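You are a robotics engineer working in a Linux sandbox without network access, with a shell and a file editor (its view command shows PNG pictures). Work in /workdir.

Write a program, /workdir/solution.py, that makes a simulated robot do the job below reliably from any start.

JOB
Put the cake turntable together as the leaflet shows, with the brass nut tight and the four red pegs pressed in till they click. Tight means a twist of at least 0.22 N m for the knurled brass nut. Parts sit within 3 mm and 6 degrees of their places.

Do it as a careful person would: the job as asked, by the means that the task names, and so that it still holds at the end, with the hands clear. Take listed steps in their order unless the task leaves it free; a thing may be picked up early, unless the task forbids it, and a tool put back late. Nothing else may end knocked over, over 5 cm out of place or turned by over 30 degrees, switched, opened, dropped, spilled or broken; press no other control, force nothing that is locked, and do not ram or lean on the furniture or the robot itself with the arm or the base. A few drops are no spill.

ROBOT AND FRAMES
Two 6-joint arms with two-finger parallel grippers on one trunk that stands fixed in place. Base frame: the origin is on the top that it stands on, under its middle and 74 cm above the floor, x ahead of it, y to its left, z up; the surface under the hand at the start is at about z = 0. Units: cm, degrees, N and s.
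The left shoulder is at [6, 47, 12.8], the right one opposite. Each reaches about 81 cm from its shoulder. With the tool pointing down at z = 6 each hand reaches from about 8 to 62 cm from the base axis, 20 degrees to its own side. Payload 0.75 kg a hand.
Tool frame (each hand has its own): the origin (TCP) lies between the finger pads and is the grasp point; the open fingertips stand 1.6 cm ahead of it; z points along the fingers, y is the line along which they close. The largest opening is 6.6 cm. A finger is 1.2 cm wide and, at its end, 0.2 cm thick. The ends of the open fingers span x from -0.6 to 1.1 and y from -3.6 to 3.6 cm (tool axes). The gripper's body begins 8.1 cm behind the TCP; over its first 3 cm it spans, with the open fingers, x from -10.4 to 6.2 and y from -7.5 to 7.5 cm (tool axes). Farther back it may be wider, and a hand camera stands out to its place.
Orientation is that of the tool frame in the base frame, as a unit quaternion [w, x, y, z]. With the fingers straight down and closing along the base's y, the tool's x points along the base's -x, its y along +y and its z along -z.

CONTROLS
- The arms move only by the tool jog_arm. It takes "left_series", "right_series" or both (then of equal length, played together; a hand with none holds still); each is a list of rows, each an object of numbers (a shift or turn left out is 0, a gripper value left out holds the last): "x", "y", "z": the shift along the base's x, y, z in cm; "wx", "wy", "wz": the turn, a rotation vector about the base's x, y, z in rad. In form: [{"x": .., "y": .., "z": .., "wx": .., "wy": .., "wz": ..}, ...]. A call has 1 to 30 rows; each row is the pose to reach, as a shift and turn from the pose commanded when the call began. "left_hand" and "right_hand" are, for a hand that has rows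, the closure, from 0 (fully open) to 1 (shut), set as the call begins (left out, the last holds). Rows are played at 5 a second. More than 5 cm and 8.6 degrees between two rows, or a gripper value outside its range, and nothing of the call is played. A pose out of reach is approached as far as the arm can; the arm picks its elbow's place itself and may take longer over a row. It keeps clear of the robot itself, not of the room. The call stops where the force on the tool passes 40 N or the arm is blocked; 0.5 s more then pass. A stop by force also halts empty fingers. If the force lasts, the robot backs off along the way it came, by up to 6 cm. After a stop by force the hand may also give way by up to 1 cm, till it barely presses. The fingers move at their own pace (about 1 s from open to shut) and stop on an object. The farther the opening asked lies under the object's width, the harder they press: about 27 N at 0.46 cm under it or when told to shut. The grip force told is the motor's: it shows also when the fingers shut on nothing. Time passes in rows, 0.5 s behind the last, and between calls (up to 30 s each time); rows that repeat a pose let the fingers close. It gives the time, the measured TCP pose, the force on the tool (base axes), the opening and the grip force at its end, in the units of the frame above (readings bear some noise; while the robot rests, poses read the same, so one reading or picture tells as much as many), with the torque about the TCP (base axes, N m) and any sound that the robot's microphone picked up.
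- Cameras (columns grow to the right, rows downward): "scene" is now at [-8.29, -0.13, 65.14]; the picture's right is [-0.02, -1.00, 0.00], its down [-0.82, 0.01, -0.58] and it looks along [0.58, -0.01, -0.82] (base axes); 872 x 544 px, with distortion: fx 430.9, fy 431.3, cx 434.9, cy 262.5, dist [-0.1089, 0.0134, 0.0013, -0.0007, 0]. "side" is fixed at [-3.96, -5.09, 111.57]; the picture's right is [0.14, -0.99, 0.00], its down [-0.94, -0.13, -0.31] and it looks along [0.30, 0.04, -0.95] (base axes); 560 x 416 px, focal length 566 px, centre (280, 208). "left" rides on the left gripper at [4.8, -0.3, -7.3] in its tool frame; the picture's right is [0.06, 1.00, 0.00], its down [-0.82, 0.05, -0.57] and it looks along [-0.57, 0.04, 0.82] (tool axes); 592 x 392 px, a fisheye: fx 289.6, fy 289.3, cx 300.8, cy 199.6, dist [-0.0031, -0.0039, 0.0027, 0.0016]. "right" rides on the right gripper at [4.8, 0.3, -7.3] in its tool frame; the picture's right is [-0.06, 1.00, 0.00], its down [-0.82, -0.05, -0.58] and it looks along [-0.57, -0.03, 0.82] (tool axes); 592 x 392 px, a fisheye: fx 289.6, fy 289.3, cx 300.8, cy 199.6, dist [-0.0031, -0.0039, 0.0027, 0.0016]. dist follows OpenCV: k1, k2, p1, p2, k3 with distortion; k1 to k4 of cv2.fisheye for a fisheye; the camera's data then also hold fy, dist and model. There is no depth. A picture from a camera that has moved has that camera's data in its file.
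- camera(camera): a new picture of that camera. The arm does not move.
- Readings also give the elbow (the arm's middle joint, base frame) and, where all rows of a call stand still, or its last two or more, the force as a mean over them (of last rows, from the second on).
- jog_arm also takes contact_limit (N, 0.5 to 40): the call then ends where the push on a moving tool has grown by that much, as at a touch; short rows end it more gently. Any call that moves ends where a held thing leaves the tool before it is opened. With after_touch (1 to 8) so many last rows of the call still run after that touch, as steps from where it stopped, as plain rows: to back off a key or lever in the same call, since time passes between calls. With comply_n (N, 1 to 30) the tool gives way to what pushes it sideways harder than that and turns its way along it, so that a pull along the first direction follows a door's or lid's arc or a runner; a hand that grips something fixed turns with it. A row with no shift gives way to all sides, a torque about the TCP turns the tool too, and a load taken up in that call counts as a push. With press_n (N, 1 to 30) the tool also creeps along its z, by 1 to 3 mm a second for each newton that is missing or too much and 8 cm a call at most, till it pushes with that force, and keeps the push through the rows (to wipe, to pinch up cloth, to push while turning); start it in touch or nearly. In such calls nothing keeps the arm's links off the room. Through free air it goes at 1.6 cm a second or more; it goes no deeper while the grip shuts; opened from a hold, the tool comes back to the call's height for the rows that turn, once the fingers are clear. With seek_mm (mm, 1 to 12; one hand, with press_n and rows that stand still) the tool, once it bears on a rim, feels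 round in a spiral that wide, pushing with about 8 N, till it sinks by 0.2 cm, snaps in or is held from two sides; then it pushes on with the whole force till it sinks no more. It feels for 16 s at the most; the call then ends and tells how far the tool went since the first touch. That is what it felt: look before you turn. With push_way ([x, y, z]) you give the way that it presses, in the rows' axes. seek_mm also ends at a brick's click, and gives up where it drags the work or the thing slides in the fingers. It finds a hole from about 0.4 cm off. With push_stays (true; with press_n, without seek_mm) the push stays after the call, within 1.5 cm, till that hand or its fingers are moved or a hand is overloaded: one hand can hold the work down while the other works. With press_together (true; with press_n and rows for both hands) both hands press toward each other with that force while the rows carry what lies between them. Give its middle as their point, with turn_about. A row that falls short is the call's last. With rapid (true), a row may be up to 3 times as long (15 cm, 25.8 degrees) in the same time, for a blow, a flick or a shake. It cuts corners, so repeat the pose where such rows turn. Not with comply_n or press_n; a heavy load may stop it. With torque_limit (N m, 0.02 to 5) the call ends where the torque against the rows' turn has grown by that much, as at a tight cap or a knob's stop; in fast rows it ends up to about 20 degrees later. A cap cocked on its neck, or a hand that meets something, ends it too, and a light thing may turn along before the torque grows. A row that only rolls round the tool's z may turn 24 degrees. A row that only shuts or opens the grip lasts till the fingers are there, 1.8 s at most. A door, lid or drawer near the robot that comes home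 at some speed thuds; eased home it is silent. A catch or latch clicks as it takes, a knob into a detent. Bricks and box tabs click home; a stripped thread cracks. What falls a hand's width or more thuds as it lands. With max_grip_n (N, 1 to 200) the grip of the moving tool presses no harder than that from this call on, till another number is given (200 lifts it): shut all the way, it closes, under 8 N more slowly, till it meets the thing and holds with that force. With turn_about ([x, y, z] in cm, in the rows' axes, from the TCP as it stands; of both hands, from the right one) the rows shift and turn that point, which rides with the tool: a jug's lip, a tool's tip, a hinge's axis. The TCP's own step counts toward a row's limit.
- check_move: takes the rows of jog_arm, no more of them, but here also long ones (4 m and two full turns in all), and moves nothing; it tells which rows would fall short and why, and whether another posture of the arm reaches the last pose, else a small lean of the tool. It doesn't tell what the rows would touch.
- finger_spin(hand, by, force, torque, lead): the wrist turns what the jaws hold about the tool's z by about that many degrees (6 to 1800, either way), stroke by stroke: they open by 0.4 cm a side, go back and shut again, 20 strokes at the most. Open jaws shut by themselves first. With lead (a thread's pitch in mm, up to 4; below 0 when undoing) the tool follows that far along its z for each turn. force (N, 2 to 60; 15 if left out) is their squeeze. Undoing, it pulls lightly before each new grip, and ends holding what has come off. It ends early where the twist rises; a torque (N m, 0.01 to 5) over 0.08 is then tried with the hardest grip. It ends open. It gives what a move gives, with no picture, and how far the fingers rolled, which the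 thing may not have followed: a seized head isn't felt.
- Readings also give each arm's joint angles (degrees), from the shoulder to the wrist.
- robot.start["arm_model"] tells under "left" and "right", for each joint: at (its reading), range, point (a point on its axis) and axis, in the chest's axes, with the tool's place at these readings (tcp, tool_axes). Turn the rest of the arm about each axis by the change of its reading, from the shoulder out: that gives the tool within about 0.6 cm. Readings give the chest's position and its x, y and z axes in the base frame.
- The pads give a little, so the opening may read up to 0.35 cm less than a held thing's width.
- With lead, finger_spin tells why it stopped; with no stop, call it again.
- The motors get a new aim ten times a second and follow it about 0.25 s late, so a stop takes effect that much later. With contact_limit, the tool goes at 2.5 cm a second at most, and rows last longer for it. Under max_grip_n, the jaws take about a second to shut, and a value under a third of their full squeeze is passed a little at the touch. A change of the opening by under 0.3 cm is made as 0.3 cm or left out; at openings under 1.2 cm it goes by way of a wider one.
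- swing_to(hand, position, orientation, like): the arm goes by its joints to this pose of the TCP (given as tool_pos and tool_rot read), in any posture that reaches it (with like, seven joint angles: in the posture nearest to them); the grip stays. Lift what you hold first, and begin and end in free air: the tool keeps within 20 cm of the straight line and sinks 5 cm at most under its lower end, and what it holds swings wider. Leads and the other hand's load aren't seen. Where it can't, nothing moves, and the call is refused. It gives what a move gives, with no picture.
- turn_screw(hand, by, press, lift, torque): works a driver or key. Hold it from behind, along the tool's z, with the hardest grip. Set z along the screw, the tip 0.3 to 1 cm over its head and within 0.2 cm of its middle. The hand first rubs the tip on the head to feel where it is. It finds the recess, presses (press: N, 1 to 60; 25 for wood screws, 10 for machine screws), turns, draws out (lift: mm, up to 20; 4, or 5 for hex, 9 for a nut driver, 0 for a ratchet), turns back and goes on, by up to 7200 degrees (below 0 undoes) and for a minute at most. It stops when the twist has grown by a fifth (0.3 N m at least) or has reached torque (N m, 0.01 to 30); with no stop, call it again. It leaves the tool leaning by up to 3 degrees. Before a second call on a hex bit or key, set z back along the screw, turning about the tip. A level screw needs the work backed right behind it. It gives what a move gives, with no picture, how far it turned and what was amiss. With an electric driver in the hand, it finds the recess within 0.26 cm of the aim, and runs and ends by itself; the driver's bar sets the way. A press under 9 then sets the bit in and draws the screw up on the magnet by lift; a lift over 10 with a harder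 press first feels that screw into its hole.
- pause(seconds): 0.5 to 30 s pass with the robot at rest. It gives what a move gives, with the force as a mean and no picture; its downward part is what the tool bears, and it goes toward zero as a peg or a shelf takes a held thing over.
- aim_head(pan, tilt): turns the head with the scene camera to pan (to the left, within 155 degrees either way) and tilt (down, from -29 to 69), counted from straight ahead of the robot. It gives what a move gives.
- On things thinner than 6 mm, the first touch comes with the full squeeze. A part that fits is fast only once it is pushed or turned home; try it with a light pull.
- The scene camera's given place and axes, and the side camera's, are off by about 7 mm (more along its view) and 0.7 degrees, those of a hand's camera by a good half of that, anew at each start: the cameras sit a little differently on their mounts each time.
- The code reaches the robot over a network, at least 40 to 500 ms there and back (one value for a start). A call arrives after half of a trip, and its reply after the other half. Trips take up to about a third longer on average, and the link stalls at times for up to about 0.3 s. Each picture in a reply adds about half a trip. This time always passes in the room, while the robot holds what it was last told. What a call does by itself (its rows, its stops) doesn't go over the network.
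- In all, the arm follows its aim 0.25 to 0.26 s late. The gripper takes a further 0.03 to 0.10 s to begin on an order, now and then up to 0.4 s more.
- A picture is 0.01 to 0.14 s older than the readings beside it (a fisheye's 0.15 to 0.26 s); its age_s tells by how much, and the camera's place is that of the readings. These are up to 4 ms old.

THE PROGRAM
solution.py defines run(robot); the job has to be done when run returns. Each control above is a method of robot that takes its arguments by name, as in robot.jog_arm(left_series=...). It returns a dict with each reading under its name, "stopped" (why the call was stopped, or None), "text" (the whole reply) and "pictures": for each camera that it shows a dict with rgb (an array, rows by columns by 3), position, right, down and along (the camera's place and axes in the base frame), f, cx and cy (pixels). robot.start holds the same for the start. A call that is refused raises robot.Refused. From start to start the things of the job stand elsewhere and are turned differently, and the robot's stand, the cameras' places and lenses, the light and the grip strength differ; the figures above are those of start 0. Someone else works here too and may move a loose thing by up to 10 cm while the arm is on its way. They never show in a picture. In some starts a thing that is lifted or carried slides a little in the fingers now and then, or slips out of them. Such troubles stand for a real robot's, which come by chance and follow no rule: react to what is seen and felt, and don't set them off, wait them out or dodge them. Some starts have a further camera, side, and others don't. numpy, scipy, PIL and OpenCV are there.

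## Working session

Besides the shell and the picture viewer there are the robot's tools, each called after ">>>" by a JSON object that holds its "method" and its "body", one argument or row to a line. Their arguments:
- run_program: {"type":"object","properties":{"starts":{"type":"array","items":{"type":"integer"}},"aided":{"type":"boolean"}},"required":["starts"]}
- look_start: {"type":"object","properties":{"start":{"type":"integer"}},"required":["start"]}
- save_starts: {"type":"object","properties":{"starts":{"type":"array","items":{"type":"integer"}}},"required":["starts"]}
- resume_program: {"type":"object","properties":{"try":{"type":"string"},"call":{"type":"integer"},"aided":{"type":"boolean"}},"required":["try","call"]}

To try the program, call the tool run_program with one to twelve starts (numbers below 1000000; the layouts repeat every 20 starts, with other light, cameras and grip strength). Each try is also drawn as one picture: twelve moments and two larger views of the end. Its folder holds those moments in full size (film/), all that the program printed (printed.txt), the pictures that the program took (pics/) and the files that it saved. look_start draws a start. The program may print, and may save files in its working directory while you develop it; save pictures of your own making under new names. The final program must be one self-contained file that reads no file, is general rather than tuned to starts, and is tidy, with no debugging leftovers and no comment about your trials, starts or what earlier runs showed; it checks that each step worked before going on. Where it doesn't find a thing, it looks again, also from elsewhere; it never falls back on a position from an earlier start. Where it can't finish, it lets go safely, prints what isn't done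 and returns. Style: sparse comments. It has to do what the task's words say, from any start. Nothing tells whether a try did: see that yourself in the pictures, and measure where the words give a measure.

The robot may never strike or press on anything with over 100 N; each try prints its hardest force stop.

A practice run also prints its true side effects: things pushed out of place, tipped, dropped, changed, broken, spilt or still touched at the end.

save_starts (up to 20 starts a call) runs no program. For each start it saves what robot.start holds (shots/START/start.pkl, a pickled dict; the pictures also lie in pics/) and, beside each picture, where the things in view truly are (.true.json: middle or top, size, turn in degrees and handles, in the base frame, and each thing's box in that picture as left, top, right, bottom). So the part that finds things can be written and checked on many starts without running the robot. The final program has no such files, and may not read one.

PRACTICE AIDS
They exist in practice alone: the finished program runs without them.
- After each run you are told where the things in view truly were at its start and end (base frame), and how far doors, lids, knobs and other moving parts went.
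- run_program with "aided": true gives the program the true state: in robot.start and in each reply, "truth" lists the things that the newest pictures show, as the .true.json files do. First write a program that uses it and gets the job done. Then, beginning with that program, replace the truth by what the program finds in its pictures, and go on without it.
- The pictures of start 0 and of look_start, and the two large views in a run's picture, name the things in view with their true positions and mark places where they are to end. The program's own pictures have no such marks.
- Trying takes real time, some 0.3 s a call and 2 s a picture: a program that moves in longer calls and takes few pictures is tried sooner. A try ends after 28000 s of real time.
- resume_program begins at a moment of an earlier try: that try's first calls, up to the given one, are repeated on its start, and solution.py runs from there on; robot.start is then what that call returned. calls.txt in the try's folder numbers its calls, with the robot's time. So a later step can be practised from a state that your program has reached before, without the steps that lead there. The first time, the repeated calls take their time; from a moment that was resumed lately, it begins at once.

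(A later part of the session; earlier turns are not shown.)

```bash
cd /workdir && wc -l src/*.py && cat src/e_arm.py
```

```text
   96 src/a_geometry.py
  260 src/b_vision.py
  248 src/c_shapes.py
   55 src/d_survey.py
  364 src/e_arm.py
  885 src/f_job.py
 1908 total


# The fingertips' middle in the tool frame.
TIP = frame((.42, 0, 1.6))
# A joint that moves rests this far (degrees) behind its aim, and sags by SAG.
PLAY = np.radians([.17, .85, .55, .15, .3, .3])
SAG = np.radians([0, 0, .6, 0, -.1, 0])
FULL_OPENING = 6.6
# N m for each degree that the last joint lags behind its aim.
WRIST_SPRING = .175
# N for each cm that the aim lies below a hand that bears on something.
ARM_SPRING = 12
# The elbow may stand out this far to the right of the right shoulder, where the wall is.
ELBOW_ROOM = 9


class Chain:
    """Kinematics of one arm, from its shoulder to the fingertips' middle."""

    def __init__(self, start, side):
        model = start['arm_model'][side]
        points = np.array(model['point']) + start['chest position']
        self.shoulder, elbow, wrist = points[1], points[3], points[5]
        self.upper, self.fore = length(elbow - self.shoulder), length(wrist - elbow)
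        self.hand = length(np.array(model['tcp']) + start['chest position'] - wrist)
        self.to_wrist = inverse(TIP)[:3, 3] - self.hand * Z

    def wrist(self, pose):
        return carry(pose, self.to_wrist)

    def slack(self, pose):
        return self.upper + self.fore - length(self.wrist(pose) - self.shoulder)

    def cramped(self, pose):
        """Whether the folded arm would swing its elbow too far out to the right."""
        waist, lift = self.solve(pose, np.zeros(6))[:2]
        return self.shoulder[1] < 0 and (6.5 - self.upper * np.sin(lift)) * np.sin(waist) + 4 * np.cos(waist) > ELBOW_ROOM

    def forward(self, q):
        waist = spin(q[0] * Z)
        fore = waist @ spin((q[1] + q[2]) * Y)
        wrist = self.shoulder + self.upper * (waist @ spin(q[1] * Y))[:, 2] + self.fore * fore[:, 2]
        rotation = fore @ spin(q[3] * Z) @ spin(q[4] * Y) @ spin(q[5] * Z)
        return frame(wrist - rotation @ self.to_wrist, rotation)

    def solve(self, pose, near):
        way = self.wrist(pose) - self.shoulder
        cosine = (way @ way - self.upper ** 2 - self.fore ** 2) / (2 * self.upper * self.fore)
        elbow = np.arccos(np.clip(cosine, -1, 1))
        waist = np.arctan2(way[1], way[0])
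        lift = (np.arctan2(length(way[:2]), way[2])
                - np.arctan2(self.fore * np.sin(elbow), self.upper + self.fore * np.cos(elbow)))
        rest = (spin(waist * Z) @ spin((lift + elbow) * Y)).T @ pose[:3, :3]
        options = [np.array([waist, lift, elbow, np.arctan2(s * rest[1, 2], s * rest[0, 2]),
                             s * np.arccos(np.clip(rest[2, 2], -1, 1)), np.arctan2(s * rest[2, 1], -s * rest[2, 0])])
                   for s in SIDES]
        return min(options, key=lambda q: abs(q[3] - near[3]) + abs(q[4] - near[4]))

    def jacobian(self, q):
        pose = self.forward(q)
        return np.stack([difference(self.forward(q + 1e-5 * e), pose) / 1e-5 for e in np.eye(6)], 1)


class Arm:
    """One arm with its camera. Poses are those of the fingertips' middle, corrected by what it has seen."""

    def __init__(self, robot, side):
        self.robot, self.side = robot, side
        self.chain = Chain(robot.start, side)
        self.joints, self.sounds = np.radians([0, 0, 0, 0, 90, 0]), []
        self.take(robot.start)
        self.lag = -SAG
        self.offsets, self.doubt = np.zeros(6), np.eye(6) * np.radians(1.5) ** 2
        view = View(robot.start['pictures'][side])
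        self.rays = view.rays()
        self.mount = inverse(self.chain.forward(self.joints)) @ view.pose
        self.last_measured = self.joints
        self.seen, self.scene_shift = {}, None
        self.partner = self.part = self.held = self.picked = self.origin = None

    def take(self, reply):
        w, x, y, z = reply[self.side + '_tool_rot']
        tool = frame(reply[self.side + '_tool_pos'], Rotation.from_quat([x, y, z, w]).as_matrix())
        self.joints = self.chain.solve(tool @ TIP, self.joints)
        self.opening = reply[self.side + '_opening']
        self.force = np.array(reply[self.side + '_contact_force'])
        self.twist = reply[self.side + '_wrist_torque'][2]
        self.sounds.append(str(reply.get('heard')))
        return reply

    def creep(self, reply):
        """Follows an idle arm, whose joints go on creeping toward their aim."""
        aim = self.joints + self.lag
        self.take(reply)
        self.lag = aim - self.joints

    @property
    def pose(self):
        return self.chain.forward(self.joints + self.offsets)

    def solve(self, pose, near=None):
        return self.chain.solve(pose, self.joints if near is None else near) - self.offsets

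    def reaches(self, pose, slack=.8):
        q = self.chain.solve(pose, np.radians([0, 0, 0, 0, 90, 0])) - self.offsets
        elbow, _, bend, roll = np.degrees(q[2:])
        return self.chain.slack(pose) > slack and elbow < 153 and 20 < bend < 121 and abs(roll) < 166 and not self.chain.cramped(pose)

    def within_reach(self, pose, slack=.6):
        """The pose, leant about the fingertips as far as it takes to reach it."""
        axis = unit(np.cross(pose[:3, 3] - self.chain.shoulder, Z))
        for _ in range(90):
            outward = (self.chain.slack(pose) < slack) - int(self.chain.cramped(pose))
            if not outward:
                break
            pose = frame(pose[:3, 3], turn(axis, .5 * outward) @ pose[:3, :3])
        return pose

    def lean_for(self, place, heading, least, usual=25, slack=4):
        """The lean nearest to least that leaves the arm neither straight nor cramped; None if there is none."""
        leans = range(least, -36, -5) if self.chain.cramped(leaning(place, heading, least)) else range(least, 36, 5)
        for scant, lean in itertools.product((1, .5), leans):
            if self.reaches(leaning(place, heading, lean), slack if lean < usual else scant):
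                return lean
        return None

    def heading(self, place):
        way = place[:2] - self.chain.shoulder[:2]
        return float(np.degrees(np.arctan2(way[1], way[0])))

    def play(self, aims, opening=None, free=True, **options):
        """Plays rows of joint aims and keeps track of how far the joints lag behind them."""
        origin = self.chain.forward(self.joints + self.lag) @ inverse(TIP)
        changes = [difference(self.chain.forward(aim) @ inverse(TIP), origin) for aim in aims]
        options[self.side + '_series'] = [dict(zip(('x', 'y', 'z', 'wx', 'wy', 'wz'), map(float, c))) for c in changes]
        if opening is not None:
            options[self.side + '_hand'] = float(np.clip(1 - opening / FULL_OPENING, 0, 1))
        before = expected = self.joints
        for aim in aims:
            expected = np.clip(expected, aim + SAG - PLAY, aim + SAG + PLAY)
        reply = self.take(self.robot.jog_arm(**options))
        went = self.joints - before
        self.partner.creep(reply)
        if reply['stopped'] or 'press_n' in options:
            self.lag = np.sign(went) * PLAY - SAG
        elif free:
            slipped = (abs(expected - before) < 1e-6) & (abs(went) > np.radians(.25))
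            self.lag = np.where(slipped, np.sign(went) * PLAY - SAG, aims[-1] - expected)
        else:
            self.lag = aims[-1] - self.joints
        return reply

    def route(self, start, goal, near, step):
        """Joint rows along which the fingertips run straight and the hand rolls the way its joint allows."""
        roll = self.solve(goal, near)[5] - near[5]
        swing = rotvec(goal[:3, :3] @ spin(-roll * Z) @ start[:3, :3].T)
        way, angle = goal[:3, 3] - start[:3, 3], length(swing + roll * start[:3, 2])
        count = int(np.ceil(max(length(way) / step, np.degrees(angle) / min(6.5, 3 * step), 1)))
        shares = np.arange(1, count + 1) / count
        if count > 2:
            shares = np.r_[.35 / count, shares[:-1], 1 - .3 / count, 1]
        rows = []
        for share in shares:
            pose = frame(start[:3, 3] + share * way, spin(share * swing) @ start[:3, :3] @ spin(share * roll * Z))
            near = self.solve(self.within_reach(pose, .4), near)
            rows.append(near)
        return rows

    def move(self, *goals, step=3.2, opening=None, free=True, **options):
        rows, start = [self.joints], self.pose
        for goal in goals:
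            rows += self.route(start, goal, rows[-1], step)
            start = goal
        while len(rows) > 1:
            batch, rows = rows[:25], rows[24:]
            aims, lag, anchor = [], self.lag, batch[0]
            for row in batch[1:]:
                going = abs(row - anchor) > np.radians(.08)
                lag = np.where(going, np.sign(row - anchor) * PLAY - SAG, lag)
                anchor = np.where(going, row, anchor)
                aims.append(anchor + lag)
            aims = self.spaced(aims)
            for first in range(0, len(aims), 30):
                if self.play(aims[first:first + 30], opening, free, **options)['stopped']:
                    return False
        return True

    def travel(self, goal, clear, **options):
        """Goes to a pose by way of a height that is clear of everything."""
        ends = (self.pose, goal) if gap(self.pose, goal) > 2.5 else ()
        above = [self.within_reach(shifted(end, (clear - end[2, 3]) * Z)) for end in ends if end[2, 3] < clear - .3]
        if not self.move(*above, goal, **options):
            raise Failed(f'the {self.side} arm was stopped on its way')

    def spaced(self, aims):
        """The aims with rows put in wherever a step would be too long for the robot."""
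        rows = [self.joints + self.lag]
        for aim in aims:
            change = difference(self.chain.forward(aim), self.chain.forward(rows[-1]))
            count = int(np.ceil(max(length(change[:3]) / 4.5, np.degrees(length(change[3:])) / 8.2, 1)))
            rows += list(np.linspace(rows[-1], aim, count + 1)[1:])
        return rows[1:]

    def correct(self, goal, tolerance, point=(0, 0, 0), pace=1.0, **options):
        """One short move of a point that rides with the hand; joints that would have to unstick are spared."""
        across, up, degrees = tolerance
        scale = 1 / np.r_[across, across, up, np.radians([degrees] * 3)]
        miss = difference(goal @ frame(point), self.pose @ frame(point))
        jacobian = self.chain.jacobian(self.joints + self.offsets)
        jacobian[:3] += np.cross(jacobian[3:].T, self.pose[:3, :3] @ point).T
        jacobian *= scale[:, None]
        choices = []
        for used in itertools.product((False, True), repeat=6):
            used = np.array(used)
            columns = jacobian * used
            change = np.linalg.solve(columns.T @ columns + np.eye(6) / np.radians(4) ** 2, columns.T @ (miss * scale))
            lag = np.where(used, np.sign(change) * PLAY - SAG, self.lag)
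            risk = (np.radians(.03) * used + .15 * abs(lag - self.lag)) * length(jacobian.T)
            choices.append((np.sum((miss * scale - jacobian @ change) ** 2) + np.sum(risk ** 2), change, lag))
        _, change, lag = min(choices[1:], key=lambda choice: choice[0])
        count = min(int(length(miss[:3]) / pace) + 1, 20)
        shares = np.r_[np.arange(1, count + 1) / count, 1]
        return self.play(self.spaced([self.joints + lag + share * change for share in shares]), **options)

    def settle(self, goal, tolerance=(.06, .2, 1.5), point=(0, 0, 0), tries=6):
        """Corrects till the point is within tolerance: cm across, cm in height, degrees."""
        for attempt in range(tries + 1):
            miss = difference(goal @ frame(point), self.pose @ frame(point))
            if np.all(np.array([length(miss[:2]), abs(miss[2]), np.degrees(length(miss[3:]))]) < tolerance):
                return True
            if attempt == tries or self.correct(goal, tolerance, point)['stopped']:
                return False

    def grip(self, opening, rows=2, **options):
        self.play([self.joints + self.lag] * rows, opening, free=False, **options)
        return self.opening

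    def sink(self, goal, point, pace=.4):
        """Goes down to a goal without leaning on what is in the way; tells how far above it the hand stays."""
        self.correct(goal, (.05, .15, 2.5), point, pace, free=False)
        return float((carry(self.pose, point) - carry(goal, point))[2])

    def press(self, force, rows=2, way=-Z, **options):
        return self.play([self.joints + self.lag] * rows, press_n=force, push_way=way.tolist(), **options)

    def unload(self, way):
        """Takes back a hard push, which has left the aim far beyond the hand."""
        for _ in range(3):
            if self.force[2] > 7:
                back = self.solve(shifted(self.pose, -way * (self.force[2] - 4) / ARM_SPRING))
                self.play(self.spaced([back + self.lag]), free=False)
        self.lag = -SAG

    def roll(self, to, pace, **options):
        """Turns the last joint alone to an angle, by pace degrees a row."""
        aim = self.joints + self.lag
        change = np.radians(to) - aim[5]
        count = int(np.ceil(abs(np.degrees(change)) / pace))
        aims = [aim + change * (k + 1) / count * np.eye(6)[5] for k in range(count)]
        for first in range(0, count, 30):
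            if self.play(aims[first:first + 30], free=False, **options)['stopped']:
                return False
        return True

    def tighten(self, twist):
        """Winds the last joint up in small steps till it bears a twist; False if the thing keeps turning."""
        for _ in range(8):
            if self.twist > twist:
                break
            self.roll(np.degrees(self.joints + self.lag)[5] + np.clip((twist + .04 - self.twist) / WRIST_SPRING, .4, 5), 1.5)
            say('tighten', np.degrees(self.joints[5]), self.twist)  #dev
        self.lag[5] = np.radians(self.twist / WRIST_SPRING)
        return self.twist > twist

    def haul(self, shift):
        """Drags what the hand holds across the table, leading it by as much as it takes and easing its weight."""
        goal = self.pose[:3, 3] + shift
        for _ in range(int(length(shift)) + 8):
            miss = (goal - self.pose[:3, 3]) * [1, 1, 0]
            if miss @ unit(shift) < .3 or self.opening < .5:
                break
            lift = .4 * Z * (self.force[2] > -5 and self.pose[2, 3] < goal[2] + .4)
            change = self.solve(shifted(self.pose, miss * min(1, 1.2 / length(miss)) + lift)) - self.joints
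            if self.play([self.joints + self.lag + share * change for share in (.33, .67, 1)], free=False)['stopped']:
                break
            say('haul', goal - self.pose[:3, 3], self.force, self.opening)  #dev
        self.relax()

    def relax(self):
        """Takes the aim back to where the hand is, so that it stops pushing."""
        aim = self.joints + np.clip(self.lag + SAG, -.5 * PLAY, .5 * PLAY) - SAG
        self.play(self.spaced([aim]), free=False)

    def look(self):
        """A picture is older than its readings, so the arms first come to rest."""
        reply = self.robot.pause(seconds=.5)
        self.creep(reply)
        self.partner.creep(reply)
        view = View(self.robot.camera(camera=self.side)['pictures'][self.side])
        view.joints = self.joints + self.offsets
        view.number = _SPY[0].pictures  #dev
        view.hand = self.chain.forward(view.joints)
        view.pose = view.hand @ self.mount
        view.blind[(self.rays[..., 2] < np.cos(np.radians(60))) | self.finger_mask()] = 1
        return view

    def finger_mask(self):
        eye, mask = self.mount[:3, 3], False
        for s in SIDES:
            near, far = (np.array([x, s * (self.opening / 2 - .1), .04]) for x in (.57, -.5))
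            inside = np.array([-.3, s * (self.opening / 2 + .6), -2.5]) - eye

            def within(point, way):
                normal = np.cross(point - eye, way)
                return self.rays @ (np.sign(normal @ inside) * normal @ self.mount[:3, :3]).astype(np.float32) > 0

            mask |= (within(near, far - near) & within(far, (-.367, s * .104, -1))
                     & (within(near, (.22, s * .457, -1)) | within(np.array([1.6, 0, -4]), Y)))
        return mask

    def calibrate(self):
        """Finds where the camera truly sits, from the open fingers' outline."""
        view = View(self.robot.camera(camera=self.side)['pictures'][self.side])
        view.pose = self.mount
        fingers = finger_shape(self.opening)
        fit = view.search(lambda eye: fingers, frame(), (1.3, 1.0, 1.6), (1, 1, 1, .3, .3, .5), tries=6)
        if fit.good(.7):
            self.mount = inverse(fit.pose) @ self.mount
        return fit.good(.7)

    def measure(self, view, shape, guess, span=0.0, yaws=(0,)):
        """Fits a thing that lies level at the guess's height, and corrects the joints' offsets by it."""
        guess = upright(guess[:3, 3], yaw_of(guess))
        jacobian = self.chain.jacobian(view.joints)
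        lever = guess[:3, 3] - view.hand[:3, 3]
        rows = np.vstack([jacobian[2] + np.cross(jacobian[3:].T, lever)[:, 2], jacobian[3:5]])
        drift = np.radians(.05) + .008 * length((view.joints - self.last_measured)[:5])
        doubt = self.doubt + np.eye(6) * drift ** 2
        before = rows @ doubt @ rows.T + np.diag([.15, np.radians(.4), np.radians(.4)]) ** 2
        up, roll, pitch = np.sqrt(np.diag(before))
        spread = (span + .5, span + .5, up, np.degrees(roll), np.degrees(pitch), 3 + span + np.ptp(yaws))
        fit = view.search(shape, guess, (span, span, min(1.5 * up, 2)), spread, yaws) if span else view.refine(shape, guess, spread)
        if fit.good():
            gain = doubt @ rows.T @ np.linalg.inv(before)
            change = -gain @ difference(fit.pose, guess)[2:5]
            known = np.linalg.inv(np.linalg.inv(before) + np.linalg.inv(fit.doubt[2:5, 2:5]) - np.diag(1 / np.diag(before)))
            self.doubt = doubt - gain @ (before - known) @ gain.T
            self.offsets, view.joints = self.offsets + change, view.joints + change
            self.last_measured = view.joints
            correction = self.chain.forward(view.joints) @ inverse(view.hand)
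            view.hand, view.pose, fit.pose = correction @ view.hand, correction @ view.pose, correction @ fit.pose
        return fit

    def inspect(self, view, shape, held, spread, span):
        """Fits a thing between the fingers, in the hand's frame."""
        close = copy.copy(view)
        close.pose = self.mount
        return close.search(shape, held, span, spread)

    def holds(self, part):
        return -.25 - .06 * part.width < self.opening + .1 - part.width < .3

    def heard(self, sound):
        return any(sound in heard for heard in self.sounds)
```

```bash
cd /workdir && cat src/f_job.py | head -420
```

```text
# Height of the fingertips at which a hand passes over everything.
CLEAR = 13.5
# The parts that lie free on the table.
LOOSE = ('cover', 'nut', 'platter')
# The least twist read at the wrist when the nut counts as tight, in N m; the wrist's friction is part of it.
TIGHT = .36
# Where a peg is aimed, one try after another, from where its hole is seen.
PEG_TRIES = np.vstack([np.zeros((2, 3)), .12 * np.array([X, -X, Y, -Y]), .2 * radials(8)])


class Job:
    def __init__(self, robot):
        self.robot = robot
        self.left, self.right = self.arms = Arm(robot, 'left'), Arm(robot, 'right')
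        self.left.partner, self.right.partner = self.right, self.left
        self.scene, self.askew = {}, set()
        self.in_rack, self.in_base = set(range(8)), set()
        self.in_stand, self.in_platter = set(range(5)), set()
        self.done, self.doubts = [], []
        self.pan = self.base_place = self.nut = None
        self.misses = 0
        self.clear = CLEAR
        self.heights = {'base': BASE_TOP, 'rack': RACK_TOP, 'stand': STAND_TOP, 'cover': MAT + COVER_PLATE,
                        'nut': MAT + NUT, 'platter': MAT + PLATTER}

    def shape(self, name):
        if name == 'cover' and name in self.done:
            return lambda eye: covered_shape(eye, 'nut' in self.done, 'spindle' in self.done)
        return {'base': lambda eye: base_shape(eye, self.in_base), 'rack': lambda eye: rack_shape(eye, self.in_rack),
                'stand': lambda eye: stand_shape(eye, self.in_stand), 'cover': cover_shape, 'nut': nut_shape,
                'platter': lambda eye: platter_shape(eye, self.in_platter)}[name]

    def park(self, *arms):
        """Moves hands out to their sides; one that holds the platter keeps it level."""
        for arm in arms or self.arms:
            side, level = arm.chain.shoulder[1], arm.part is PLATTER_PART
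            home = frame((arm.pose[0, 3], .8 * side, 19), arm.pose[:3, :3]) if level else frame((29, .96 * side, 22), DOWN)
            if gap(arm.pose, home) > 4:
                arm.travel(home, self.clear + 3, step=1.6 if level else 3.2)

    def overviews(self):
        """Pictures of the table from one place after another."""
        self.park()
        for pan in (0, 25, -25):
            if pan != self.pan:
                self.pan = pan
                self.robot.aim_head(pan=pan, tilt=55)
            yield View(self.robot.camera(camera='scene')['pictures']['scene'])
        if 'side' in self.robot.start['pictures']:
            yield View(self.robot.camera(camera='side')['pictures']['side'])
        for arm in self.arms:
            if not arm.part:
                arm.travel(leaning((26, .4 * arm.chain.shoulder[1], 30), arm.heading(40 * X), 35), self.clear + 3, opening=FULL_OPENING)
                view = arm.look()
                self.park(arm)
                yield view

    def survey(self, *names):
        """Finds things anywhere on the table; a loose part may also lie tilted or on top of something."""
        missing = list(names)
        for view in self.overviews():
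            for name in list(missing):
                fit = find_level(view, name, self.shape(name), self.heights[name])
                self.askew.discard(name)
                if not fit.good(.85) and name in LOOSE and name not in self.done:
                    tilted = find_askew(view, name, self.shape(name), self.heights[name])
                    if tilted.good(fit.share + .1):
                        fit = tilted
                        self.askew.add(name)
                say('scene', name, show(fit.pose), fit.seen, fit.share, self.askew)  #dev
                snap(view, 'scene_' + name, (self.shape(name), fit.pose))  #dev
                if fit.good(.6):
                    self.scene[name] = fit.pose
                    missing.remove(name)
                    for arm in self.arms:
                        arm.seen.pop(name, None)
            if not missing:
                return
        raise Failed(f'the {missing[0]} is not to be seen')

    def where(self, arm, name):
        """A thing's pose as this arm knows it."""
        pose = arm.seen.get(name)
        if pose is None:
            pose = shifted(self.scene[name], 0 if arm.scene_shift is None else arm.scene_shift)
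        return pose if name in self.askew else upright((*pose[:2, 3], self.heights[name]), yaw_of(pose))

    def spot(self, arm, name, view=None):
        """Measures a thing with a hand's camera; None if it is not where it should be."""
        view, shape = view or arm.look(), self.shape(name)
        guess, fresh = self.where(arm, name), name not in arm.seen
        if name in self.askew:
            fit = view.hunt(shape, guess, (4, 4, 3) if fresh else (1, 1, 1), (0,) if name == 'nut' else (-15, 0, 15))
        elif name == 'platter' and name in self.done:
            fit = self.spot_platter(arm, view, guess)
        else:
            fit = arm.measure(view, shape, guess, 2.2 if fresh else .8)
            if not fit.good():
                fit = arm.measure(view, shape, guess, 4, (-8, 0, 8))
        say(arm.side, name, show(fit.pose), fit.seen, fit.share, np.degrees(arm.offsets).round(1))  #dev
        snap(view, name, (shape, fit.pose))  #dev
        if not fit.good():
            return None
        if fresh and gap(fit.pose, guess) < 3 and name not in self.askew:
            for other in self.arms:
                if other is arm or other.scene_shift is None:
                    other.scene_shift = (fit.pose - self.scene[name])[:3, 3] * [1, 1, 0]
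        arm.seen[name] = fit.pose
        return fit.pose

    def spot_platter(self, arm, view, guess):
        """The mounted platter spins freely, so its turn is searched for by its holes and pegs."""
        fit = arm.measure(view, lambda eye: platter_face(eye, self.in_platter), guess, .8)
        if not fit.good():
            fit = arm.measure(view, platter_rim, guess, 4)
        marks = best_of(view.refine(lambda eye: platter_marks(eye, self.in_platter), fit.pose @ upright((0, 0, 0), yaw),
                                    (.05, .05, .01, .01, .01, 2), reaches=(6, 4, 2.5)) for yaw in sorted(range(-42, 46, 3), key=abs))
        say('marks', off(marks.pose, fit.pose), marks.seen, marks.share)  #dev
        if marks.good(.65, 10) or marks.good(.5, 25):
            fit.pose = frame(fit.pose[:3, 3], marks.pose[:3, :3])
        return fit

    def approach(self, arm, name, grasp, heights, opening, tolerance=(.12, .15, 2)):
        """Comes down to a grasp on a thing in steps, looking at each; gives the last view."""
        level = 0
        for _ in range(len(heights) + 8):
            pose = arm.seen[name] if level else self.where(arm, name)
            goal = arm.within_reach(shifted(grasp(pose), heights[level] * Z))
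            if level:
                arm.move(goal, step=1.2, opening=opening)
                say('miss', off(goal, arm.pose))  #dev
            else:
                arm.travel(goal, self.clear, opening=FULL_OPENING)
            if not heights[level]:
                arm.settle(goal, tolerance)
            view = arm.look()
            found = self.spot(arm, name, view)
            if found is None:
                self.survey(name)
                level = 0
            elif gap(found, pose) > (.3 if not heights[level] else 2.5):
                level = max(level - 1, 0)
            elif level == len(heights) - 1:
                return view
            else:
                level += 1
        raise Failed(f'the hand could not be brought to the {name}')

    def prepare(self):
        self.park()
        for arm in self.arms:
            for roll in (0, 30, -30, 60):
                if roll:
                    arm.roll(roll, 20)
                if arm.calibrate():
                    break
        self.survey(*self.heights)

    def relocate(self, arm, name, pose):
        """Notes that an arm has brought a thing to a new place."""
        self.scene[name] = shifted(pose, 0 if arm.scene_shift is None else -arm.scene_shift)
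        for other in self.arms:
            other.seen.pop(name, None)
        arm.seen[name] = pose

    def mounted(self, arm, name, pose):
        self.done.append(name)
        self.askew.discard(name)
        self.heights[name] = BASE_TOP + COVER_PLATE if name == 'cover' else PLATTER_TOP
        self.relocate(arm, name, pose)

    def obstacles(self, arm):
        """Upright cylinders around all things, by name: x, y, radius, top."""
        def at(pose, radius, top):
            return (*pose[:2, 3], radius, top)

        base, rack, stand = (self.where(arm, name) for name in ('cover' if 'cover' in self.done else 'base', 'rack', 'stand'))
        things = {'base': [at(base, BASE_RADIUS, BASE_TOP + 1.3), at(base, HUB_RADIUS, BASE_TOP + SPINDLE_TOP)],
                  'rack': [at(rack @ rack_slot(k), 2.4, RACK_TOP + 1.3 * (k in self.in_rack)) for k in np.arange(0, 7.1, .5)],
                  'stand': [at(stand @ frame(y * Y), 1.7, STAND_TOP) for y in np.arange(-10, 10.1, 2)]
                  + [at(stand @ stand_slot(k), PEG_RADIUS, STAND_TOP + stand_slot(k)[2, 3]) for k in self.in_stand]}
        for name, radius in zip(LOOSE, (BASE_RADIUS, NUT_RADIUS, PLATTER_RADIUS)):
            if name not in self.done:
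                things[name] = [at(self.where(arm, name), radius, self.where(arm, name)[2, 3])]
        if 'platter' in self.done:
            things['base'].append(at(base, PLATTER_RADIUS, PLATTER_TOP + PEG_HEAD))
        return things

    def room(self, things, hand, opening):
        """How far a hand stays from the nearest of some obstacles."""
        points, things = carry(hand, hand_points(opening))[:, None], np.vstack(list(things.values()))
        return float(np.maximum(length(points[..., :2] - things[:, :2]) - things[:, 2], points[..., 2] - things[:, 3]).min())

    def plan_slide(self):
        """The arm and shift that bring the base where both arms reach it; an arm is strong only along itself."""
        here, things = self.where(self.left, 'base')[:3, 3], self.obstacles(self.left)
        things = np.vstack([circles for name, circles in things.items() if name != 'base'])

        def crowding(spots):
            room = length(spots[:, None, :2] - things[:, :2]) - things[:, 2] - BASE_RADIUS
            return np.maximum(1.7 - room.min(1), 0) ** 2

        def cost(spots):
            left, right = (length((spots - arm.chain.shoulder)[:, :2]) for arm in self.arms)
            return np.maximum(abs(left - 52) - 1.8, 0) ** 2 + .25 * np.maximum(right - 62, 0) ** 2 + 3 * crowding(spots)

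        best = (cost(here[None])[0] - 1.5, None, None)
        for arm, skew, sign in itertools.product(self.arms, (-12, -6, 0, 6, 12), SIDES):
            shifts = np.arange(1, 12, .25)[:, None] * (turn(Z, arm.heading(here) + skew) @ X * sign)
            costs = cost(here + shifts) + 5 * np.maximum.accumulate(crowding(here + shifts) - crowding(here[None]) > 1)
            costs += .03 * length(shifts) + .01 * abs(skew)
            if costs.min() < best[0]:
                best = (costs.min(), arm, shifts[costs.argmin()])
        return best[1:]

    def place_base(self):
        for _ in range(8):
            self.watch(self.left, 'base')
            arm, shift = self.plan_slide()
            if arm is None:
                break
            here = self.where(arm, 'base')[:3, 3]
            far = max((here, here + shift), key=lambda place: length(place - arm.chain.shoulder))
            for skew in (55, 45, 30, 0):
                heading = arm.heading(here) - np.sign(arm.chain.shoulder[1]) * skew
                lean = arm.lean_for(far + 2 * Z, heading, 15, 35, 6)
                if lean is not None and arm.reaches(leaning(far + 2 * Z, heading, lean), 3):
                    break
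            if lean is None:
                raise Failed('the base is out of reach')
            self.park(arm.partner)
            self.approach(arm, 'base', lambda base: leaning(carry(base, .8 * Z), heading, lean) @ frame(-lean / 90 * X),
                          (6, 3, 0), 5.5, (.25, .3, 3))
            if gap(self.where(arm, 'base'), frame(here)) < 2.5:
                start = arm.pose
                arm.grip(0)
                say('drag', arm.side, shift, heading, lean, arm.opening)  #dev
                arm.haul(shift)
                arm.seen['base'] = shifted(arm.seen['base'], (arm.pose - start)[:3, 3] * [1, 1, 0])
                arm.grip(FULL_OPENING)
            arm.move(shifted(arm.pose, 5 * Z))
            if self.spot(arm, 'base') is None:
                self.survey('base')
            else:
                self.relocate(arm, 'base', arm.seen['base'])
        self.base_place = self.scene['base']

    def watch(self, arm, name):
        """Sets a hand where its camera overlooks a thing."""
        def vantage(pose):
            heading = arm.heading(pose[:3, 3])
            return leaning(pose[:3, 3] + turn(Z, heading) @ (-12, 0, 14), heading, 30)

        if gap(arm.partner.pose, self.where(arm, name)) < 22:
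            self.park(arm.partner)
        self.approach(arm, name, vantage, (1,), FULL_OPENING)

    def take(self, arm, part, held, *lift):
        """Shuts the hand on a part and lifts it."""
        lift = lift or [arm.within_reach(shifted(arm.pose, 3 * Z))]
        arm.part, arm.held, arm.picked, arm.origin = part, held, held, (arm.opening, arm.pose, lift)
        arm.grip(0)
        arm.move(*lift, step=1)
        say('width', part.name, arm.opening, show(held))  #dev
        self.check_hold(arm)

    def release(self, arm, opening, *retreat):
        arm.relax()
        arm.part = None
        arm.grip(opening)
        arm.move(*retreat or [arm.within_reach(shifted(arm.pose, 3.5 * Z))], step=1.5)

    def put_back(self, arm):
        """Sets down what a hand holds where it was taken from."""
        opening, pose, lift = arm.origin
        arm.travel(lift[-1], self.clear + 1, step=2)
        arm.move(*lift[-2::-1], shifted(pose, 1.2 * Z), step=1)
        arm.settle(shifted(pose, 1.2 * Z), (.08, .3, 2), tries=3)
        arm.sink(pose, np.zeros(3))
        self.release(arm, opening, arm.within_reach(arm.pose @ frame(-5 * Z)))

    def check_slide(self, arm, held, shift, tilt):
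        """A part that has slid or tipped too far in the fingers is set down level, to be taken anew."""
        if tilt_of(inverse(arm.picked) @ held) > tilt or abs((held - arm.picked)[0, 3]) > shift:
            opening, pose, _ = arm.origin
            pose = pose @ arm.picked @ inverse(held)
            arm.origin = opening, pose, [shifted(pose, 4 * Z)]
            name = arm.part.name
            self.put_back(arm)
            raise Failed(f'the {name} had slid in the fingers')

    def secure(self, arm):
        """Follows up a part that is not properly in the hand."""
        part = arm.part
        arm.grip(0, 5)
        if not arm.holds(part):
            say('LOST', part.name, arm.opening)  #dev
            if arm.opening > .3:
                self.put_back(arm)
            arm.part = None
            if part.name in LOOSE:
                self.survey(part.name)

    def check_hold(self, arm):
        if not arm.holds(arm.part):
            raise Failed(f'the {arm.part.name} left the hand')

    def sight(self, arm, name, detail=None):
        """Measures a held part and the thing under it in one picture; a detail of that thing counts most."""
        self.check_hold(arm)
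        view, part = arm.look(), arm.part
        close = view.linear() if part is PEG_PART else view
        fit = arm.inspect(close, part.shape, arm.held, part.shift, (.4, .15, .4))
        if not fit.good(.75, 15):
            slid = best_of(arm.inspect(close, part.shape, frame(arm.picked[:3, 3], turn(Y, pitch) @ arm.picked[:3, :3]),
                                       (.6, .1, .6, 2, 8, 2), (1, .15, 1)) for pitch in (0, -15, 15))
            say('slid', off(slid.pose, arm.held), slid.seen, slid.share)  #dev
            if slid.good(max(.65, fit.share + .15), 15):
                fit, arm.held = slid, slid.pose
        say('held', off(fit.pose, arm.held), fit.seen, fit.share, arm.opening)  #dev
        snap(view, 'held', (part.shape, view.hand @ fit.pose))  #dev
        held = fit.pose if fit.good(.5, 10) else arm.held
        if part is NUT_PART:
            self.check_slide(arm, held, .35, 6)
        view.hide(view.hand @ held, *part.hulls)
        pose = self.spot(arm, name, view)
        if pose is None:
            self.survey(name)
            raise Failed(f'the {name} was not where it had been')
        if detail:
            fit = view.refine(detail, pose, (.15, .15, .005, .01, .01, .01), reaches=(5, 4, 3, 2.5))
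            say('detail', off(fit.pose, pose)[:2], fit.seen, fit.share)  #dev
            pose = fit.pose if fit.good(.7, 12) else pose
        return pose, held

    def aim(self, arm, name, home, hover, tolerance=.06, detail=None, rise=0):
        """Carries a part over its place on a thing and lines it up; gives the hand's final pose and the part's hold."""
        arm.travel(arm.within_reach(shifted(home(self.where(arm, name), arm.held), (hover + 2) * Z)), self.clear + 1)
        for step in range(8):
            pose, held = self.sight(arm, name, detail)
            goal, point = home(pose, held), held[:3, 3]

            def miss():
                return length((carry(goal, point) - carry(arm.pose, point))[:2])

            say('to go', carry(goal, point) - carry(arm.pose, point))  #dev
            if step and miss() < .45:
                if rise:
                    arm.move(shifted(goal, (hover + .15) * Z), step=.5)
                arm.settle(shifted(goal, hover * Z), (tolerance, .28, 1.5), point, 5)
                say('settled', carry(goal, point) - carry(arm.pose, point))  #dev
                if miss() < tolerance + .03 + .01 * step:
                    self.check_hold(arm)
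                    return goal, held
                arm.move(arm.within_reach(shifted(goal, (hover + rise + 1) * Z)), step=1)
            arm.move(shifted(goal, (hover + rise + .2) * Z), step=1)
        raise Failed(f'the {arm.part.name} could not be lined up')

    def insert(self, arm, goal, point, depth, force=5):
        """Lowers a part that meets its hole's rim depth above its place, feeling for the hole if need be; tells what is left."""
        first = max(depth - 1.0, 0)
        above = arm.sink(shifted(goal, first * Z), point, .25) + first
        say('insert', depth, above, carry(goal, point) - carry(arm.pose, point), arm.force)  #dev
        if above > depth - .3:
            arm.press(force, seek_mm=4)
            goal = shifted(goal, (carry(arm.pose, point) - carry(goal, point)) * [1, 1, 0])
            above = (carry(arm.pose, point) - carry(goal, point))[2]
        if .2 < above < depth - .3:
            above = arm.sink(shifted(goal, -.2 * Z), point) - .2
        say('inserted', carry(goal, point) - carry(arm.pose, point), arm.force)  #dev
        return above

    def withdraw(self, arm, height):
        arm.relax()
        arm.move(arm.within_reach(shifted(arm.pose, height * Z)), step=.6)
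        raise Failed(f'the {arm.part.name} did not go in')

    def sits(self, view, shape, seat, play=.35):
        """Whether a picture shows a part in its seat."""
        fit = view.refine(shape, seat, (.1, .1, .06, .5, .5, 2), reaches=(5, 4, 3, 2.5))
        say('sits', off(fit.pose, seat), fit.seen, fit.share)  #dev
        snap(view, 'sits', (shape, fit.pose))  #dev
        return fit.good(.55, 12) and gap(fit.pose, seat) < play and abs(fit.pose[2, 3] - seat[2, 3]) < .3

    def seated(self, arm, name, check):
        """Looks, if need be a second time from higher up, whether a check on a thing holds."""
        for again in (False, True):
            if again:
                arm.move(arm.within_reach(shifted(arm.pose, 1.5 * Z)), step=1)
            view = arm.look()
            found = self.spot(arm, name, view)
            if found is not None and check(view, found):
                return True
        return False

    def deliver(self, arm, name, check):
        """Lets a part go and looks whether it is in its seat on a thing; if not, takes it up again."""
        part, pose = arm.part, arm.pose
        self.release(arm, 3)
        if not self.seated(arm, name, check):
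            arm.move(pose, step=1)
            arm.settle(pose, (.15, .2, 2), tries=3)
            arm.part = part
            arm.grip(0)
            self.withdraw(arm, 3)

    def roller_grasp(self, arm, seat):
        """Heading and lean with which an arm reaches a roller's seat, or None."""
        heading = square_to(seat, arm.heading(seat[:3, 3]))
        lean = arm.lean_for(seat[:3, 3] + 3.6 * Z, heading, 10)
        return None if lean is None else (heading, lean)

    def pick_roller(self, arm):
        slot = min(self.in_rack)
        way = self.roller_grasp(arm, self.where(arm, 'rack') @ rack_slot(slot))
        if way is None:
            raise Failed('the rack is out of reach')
        heading, lean = way
```

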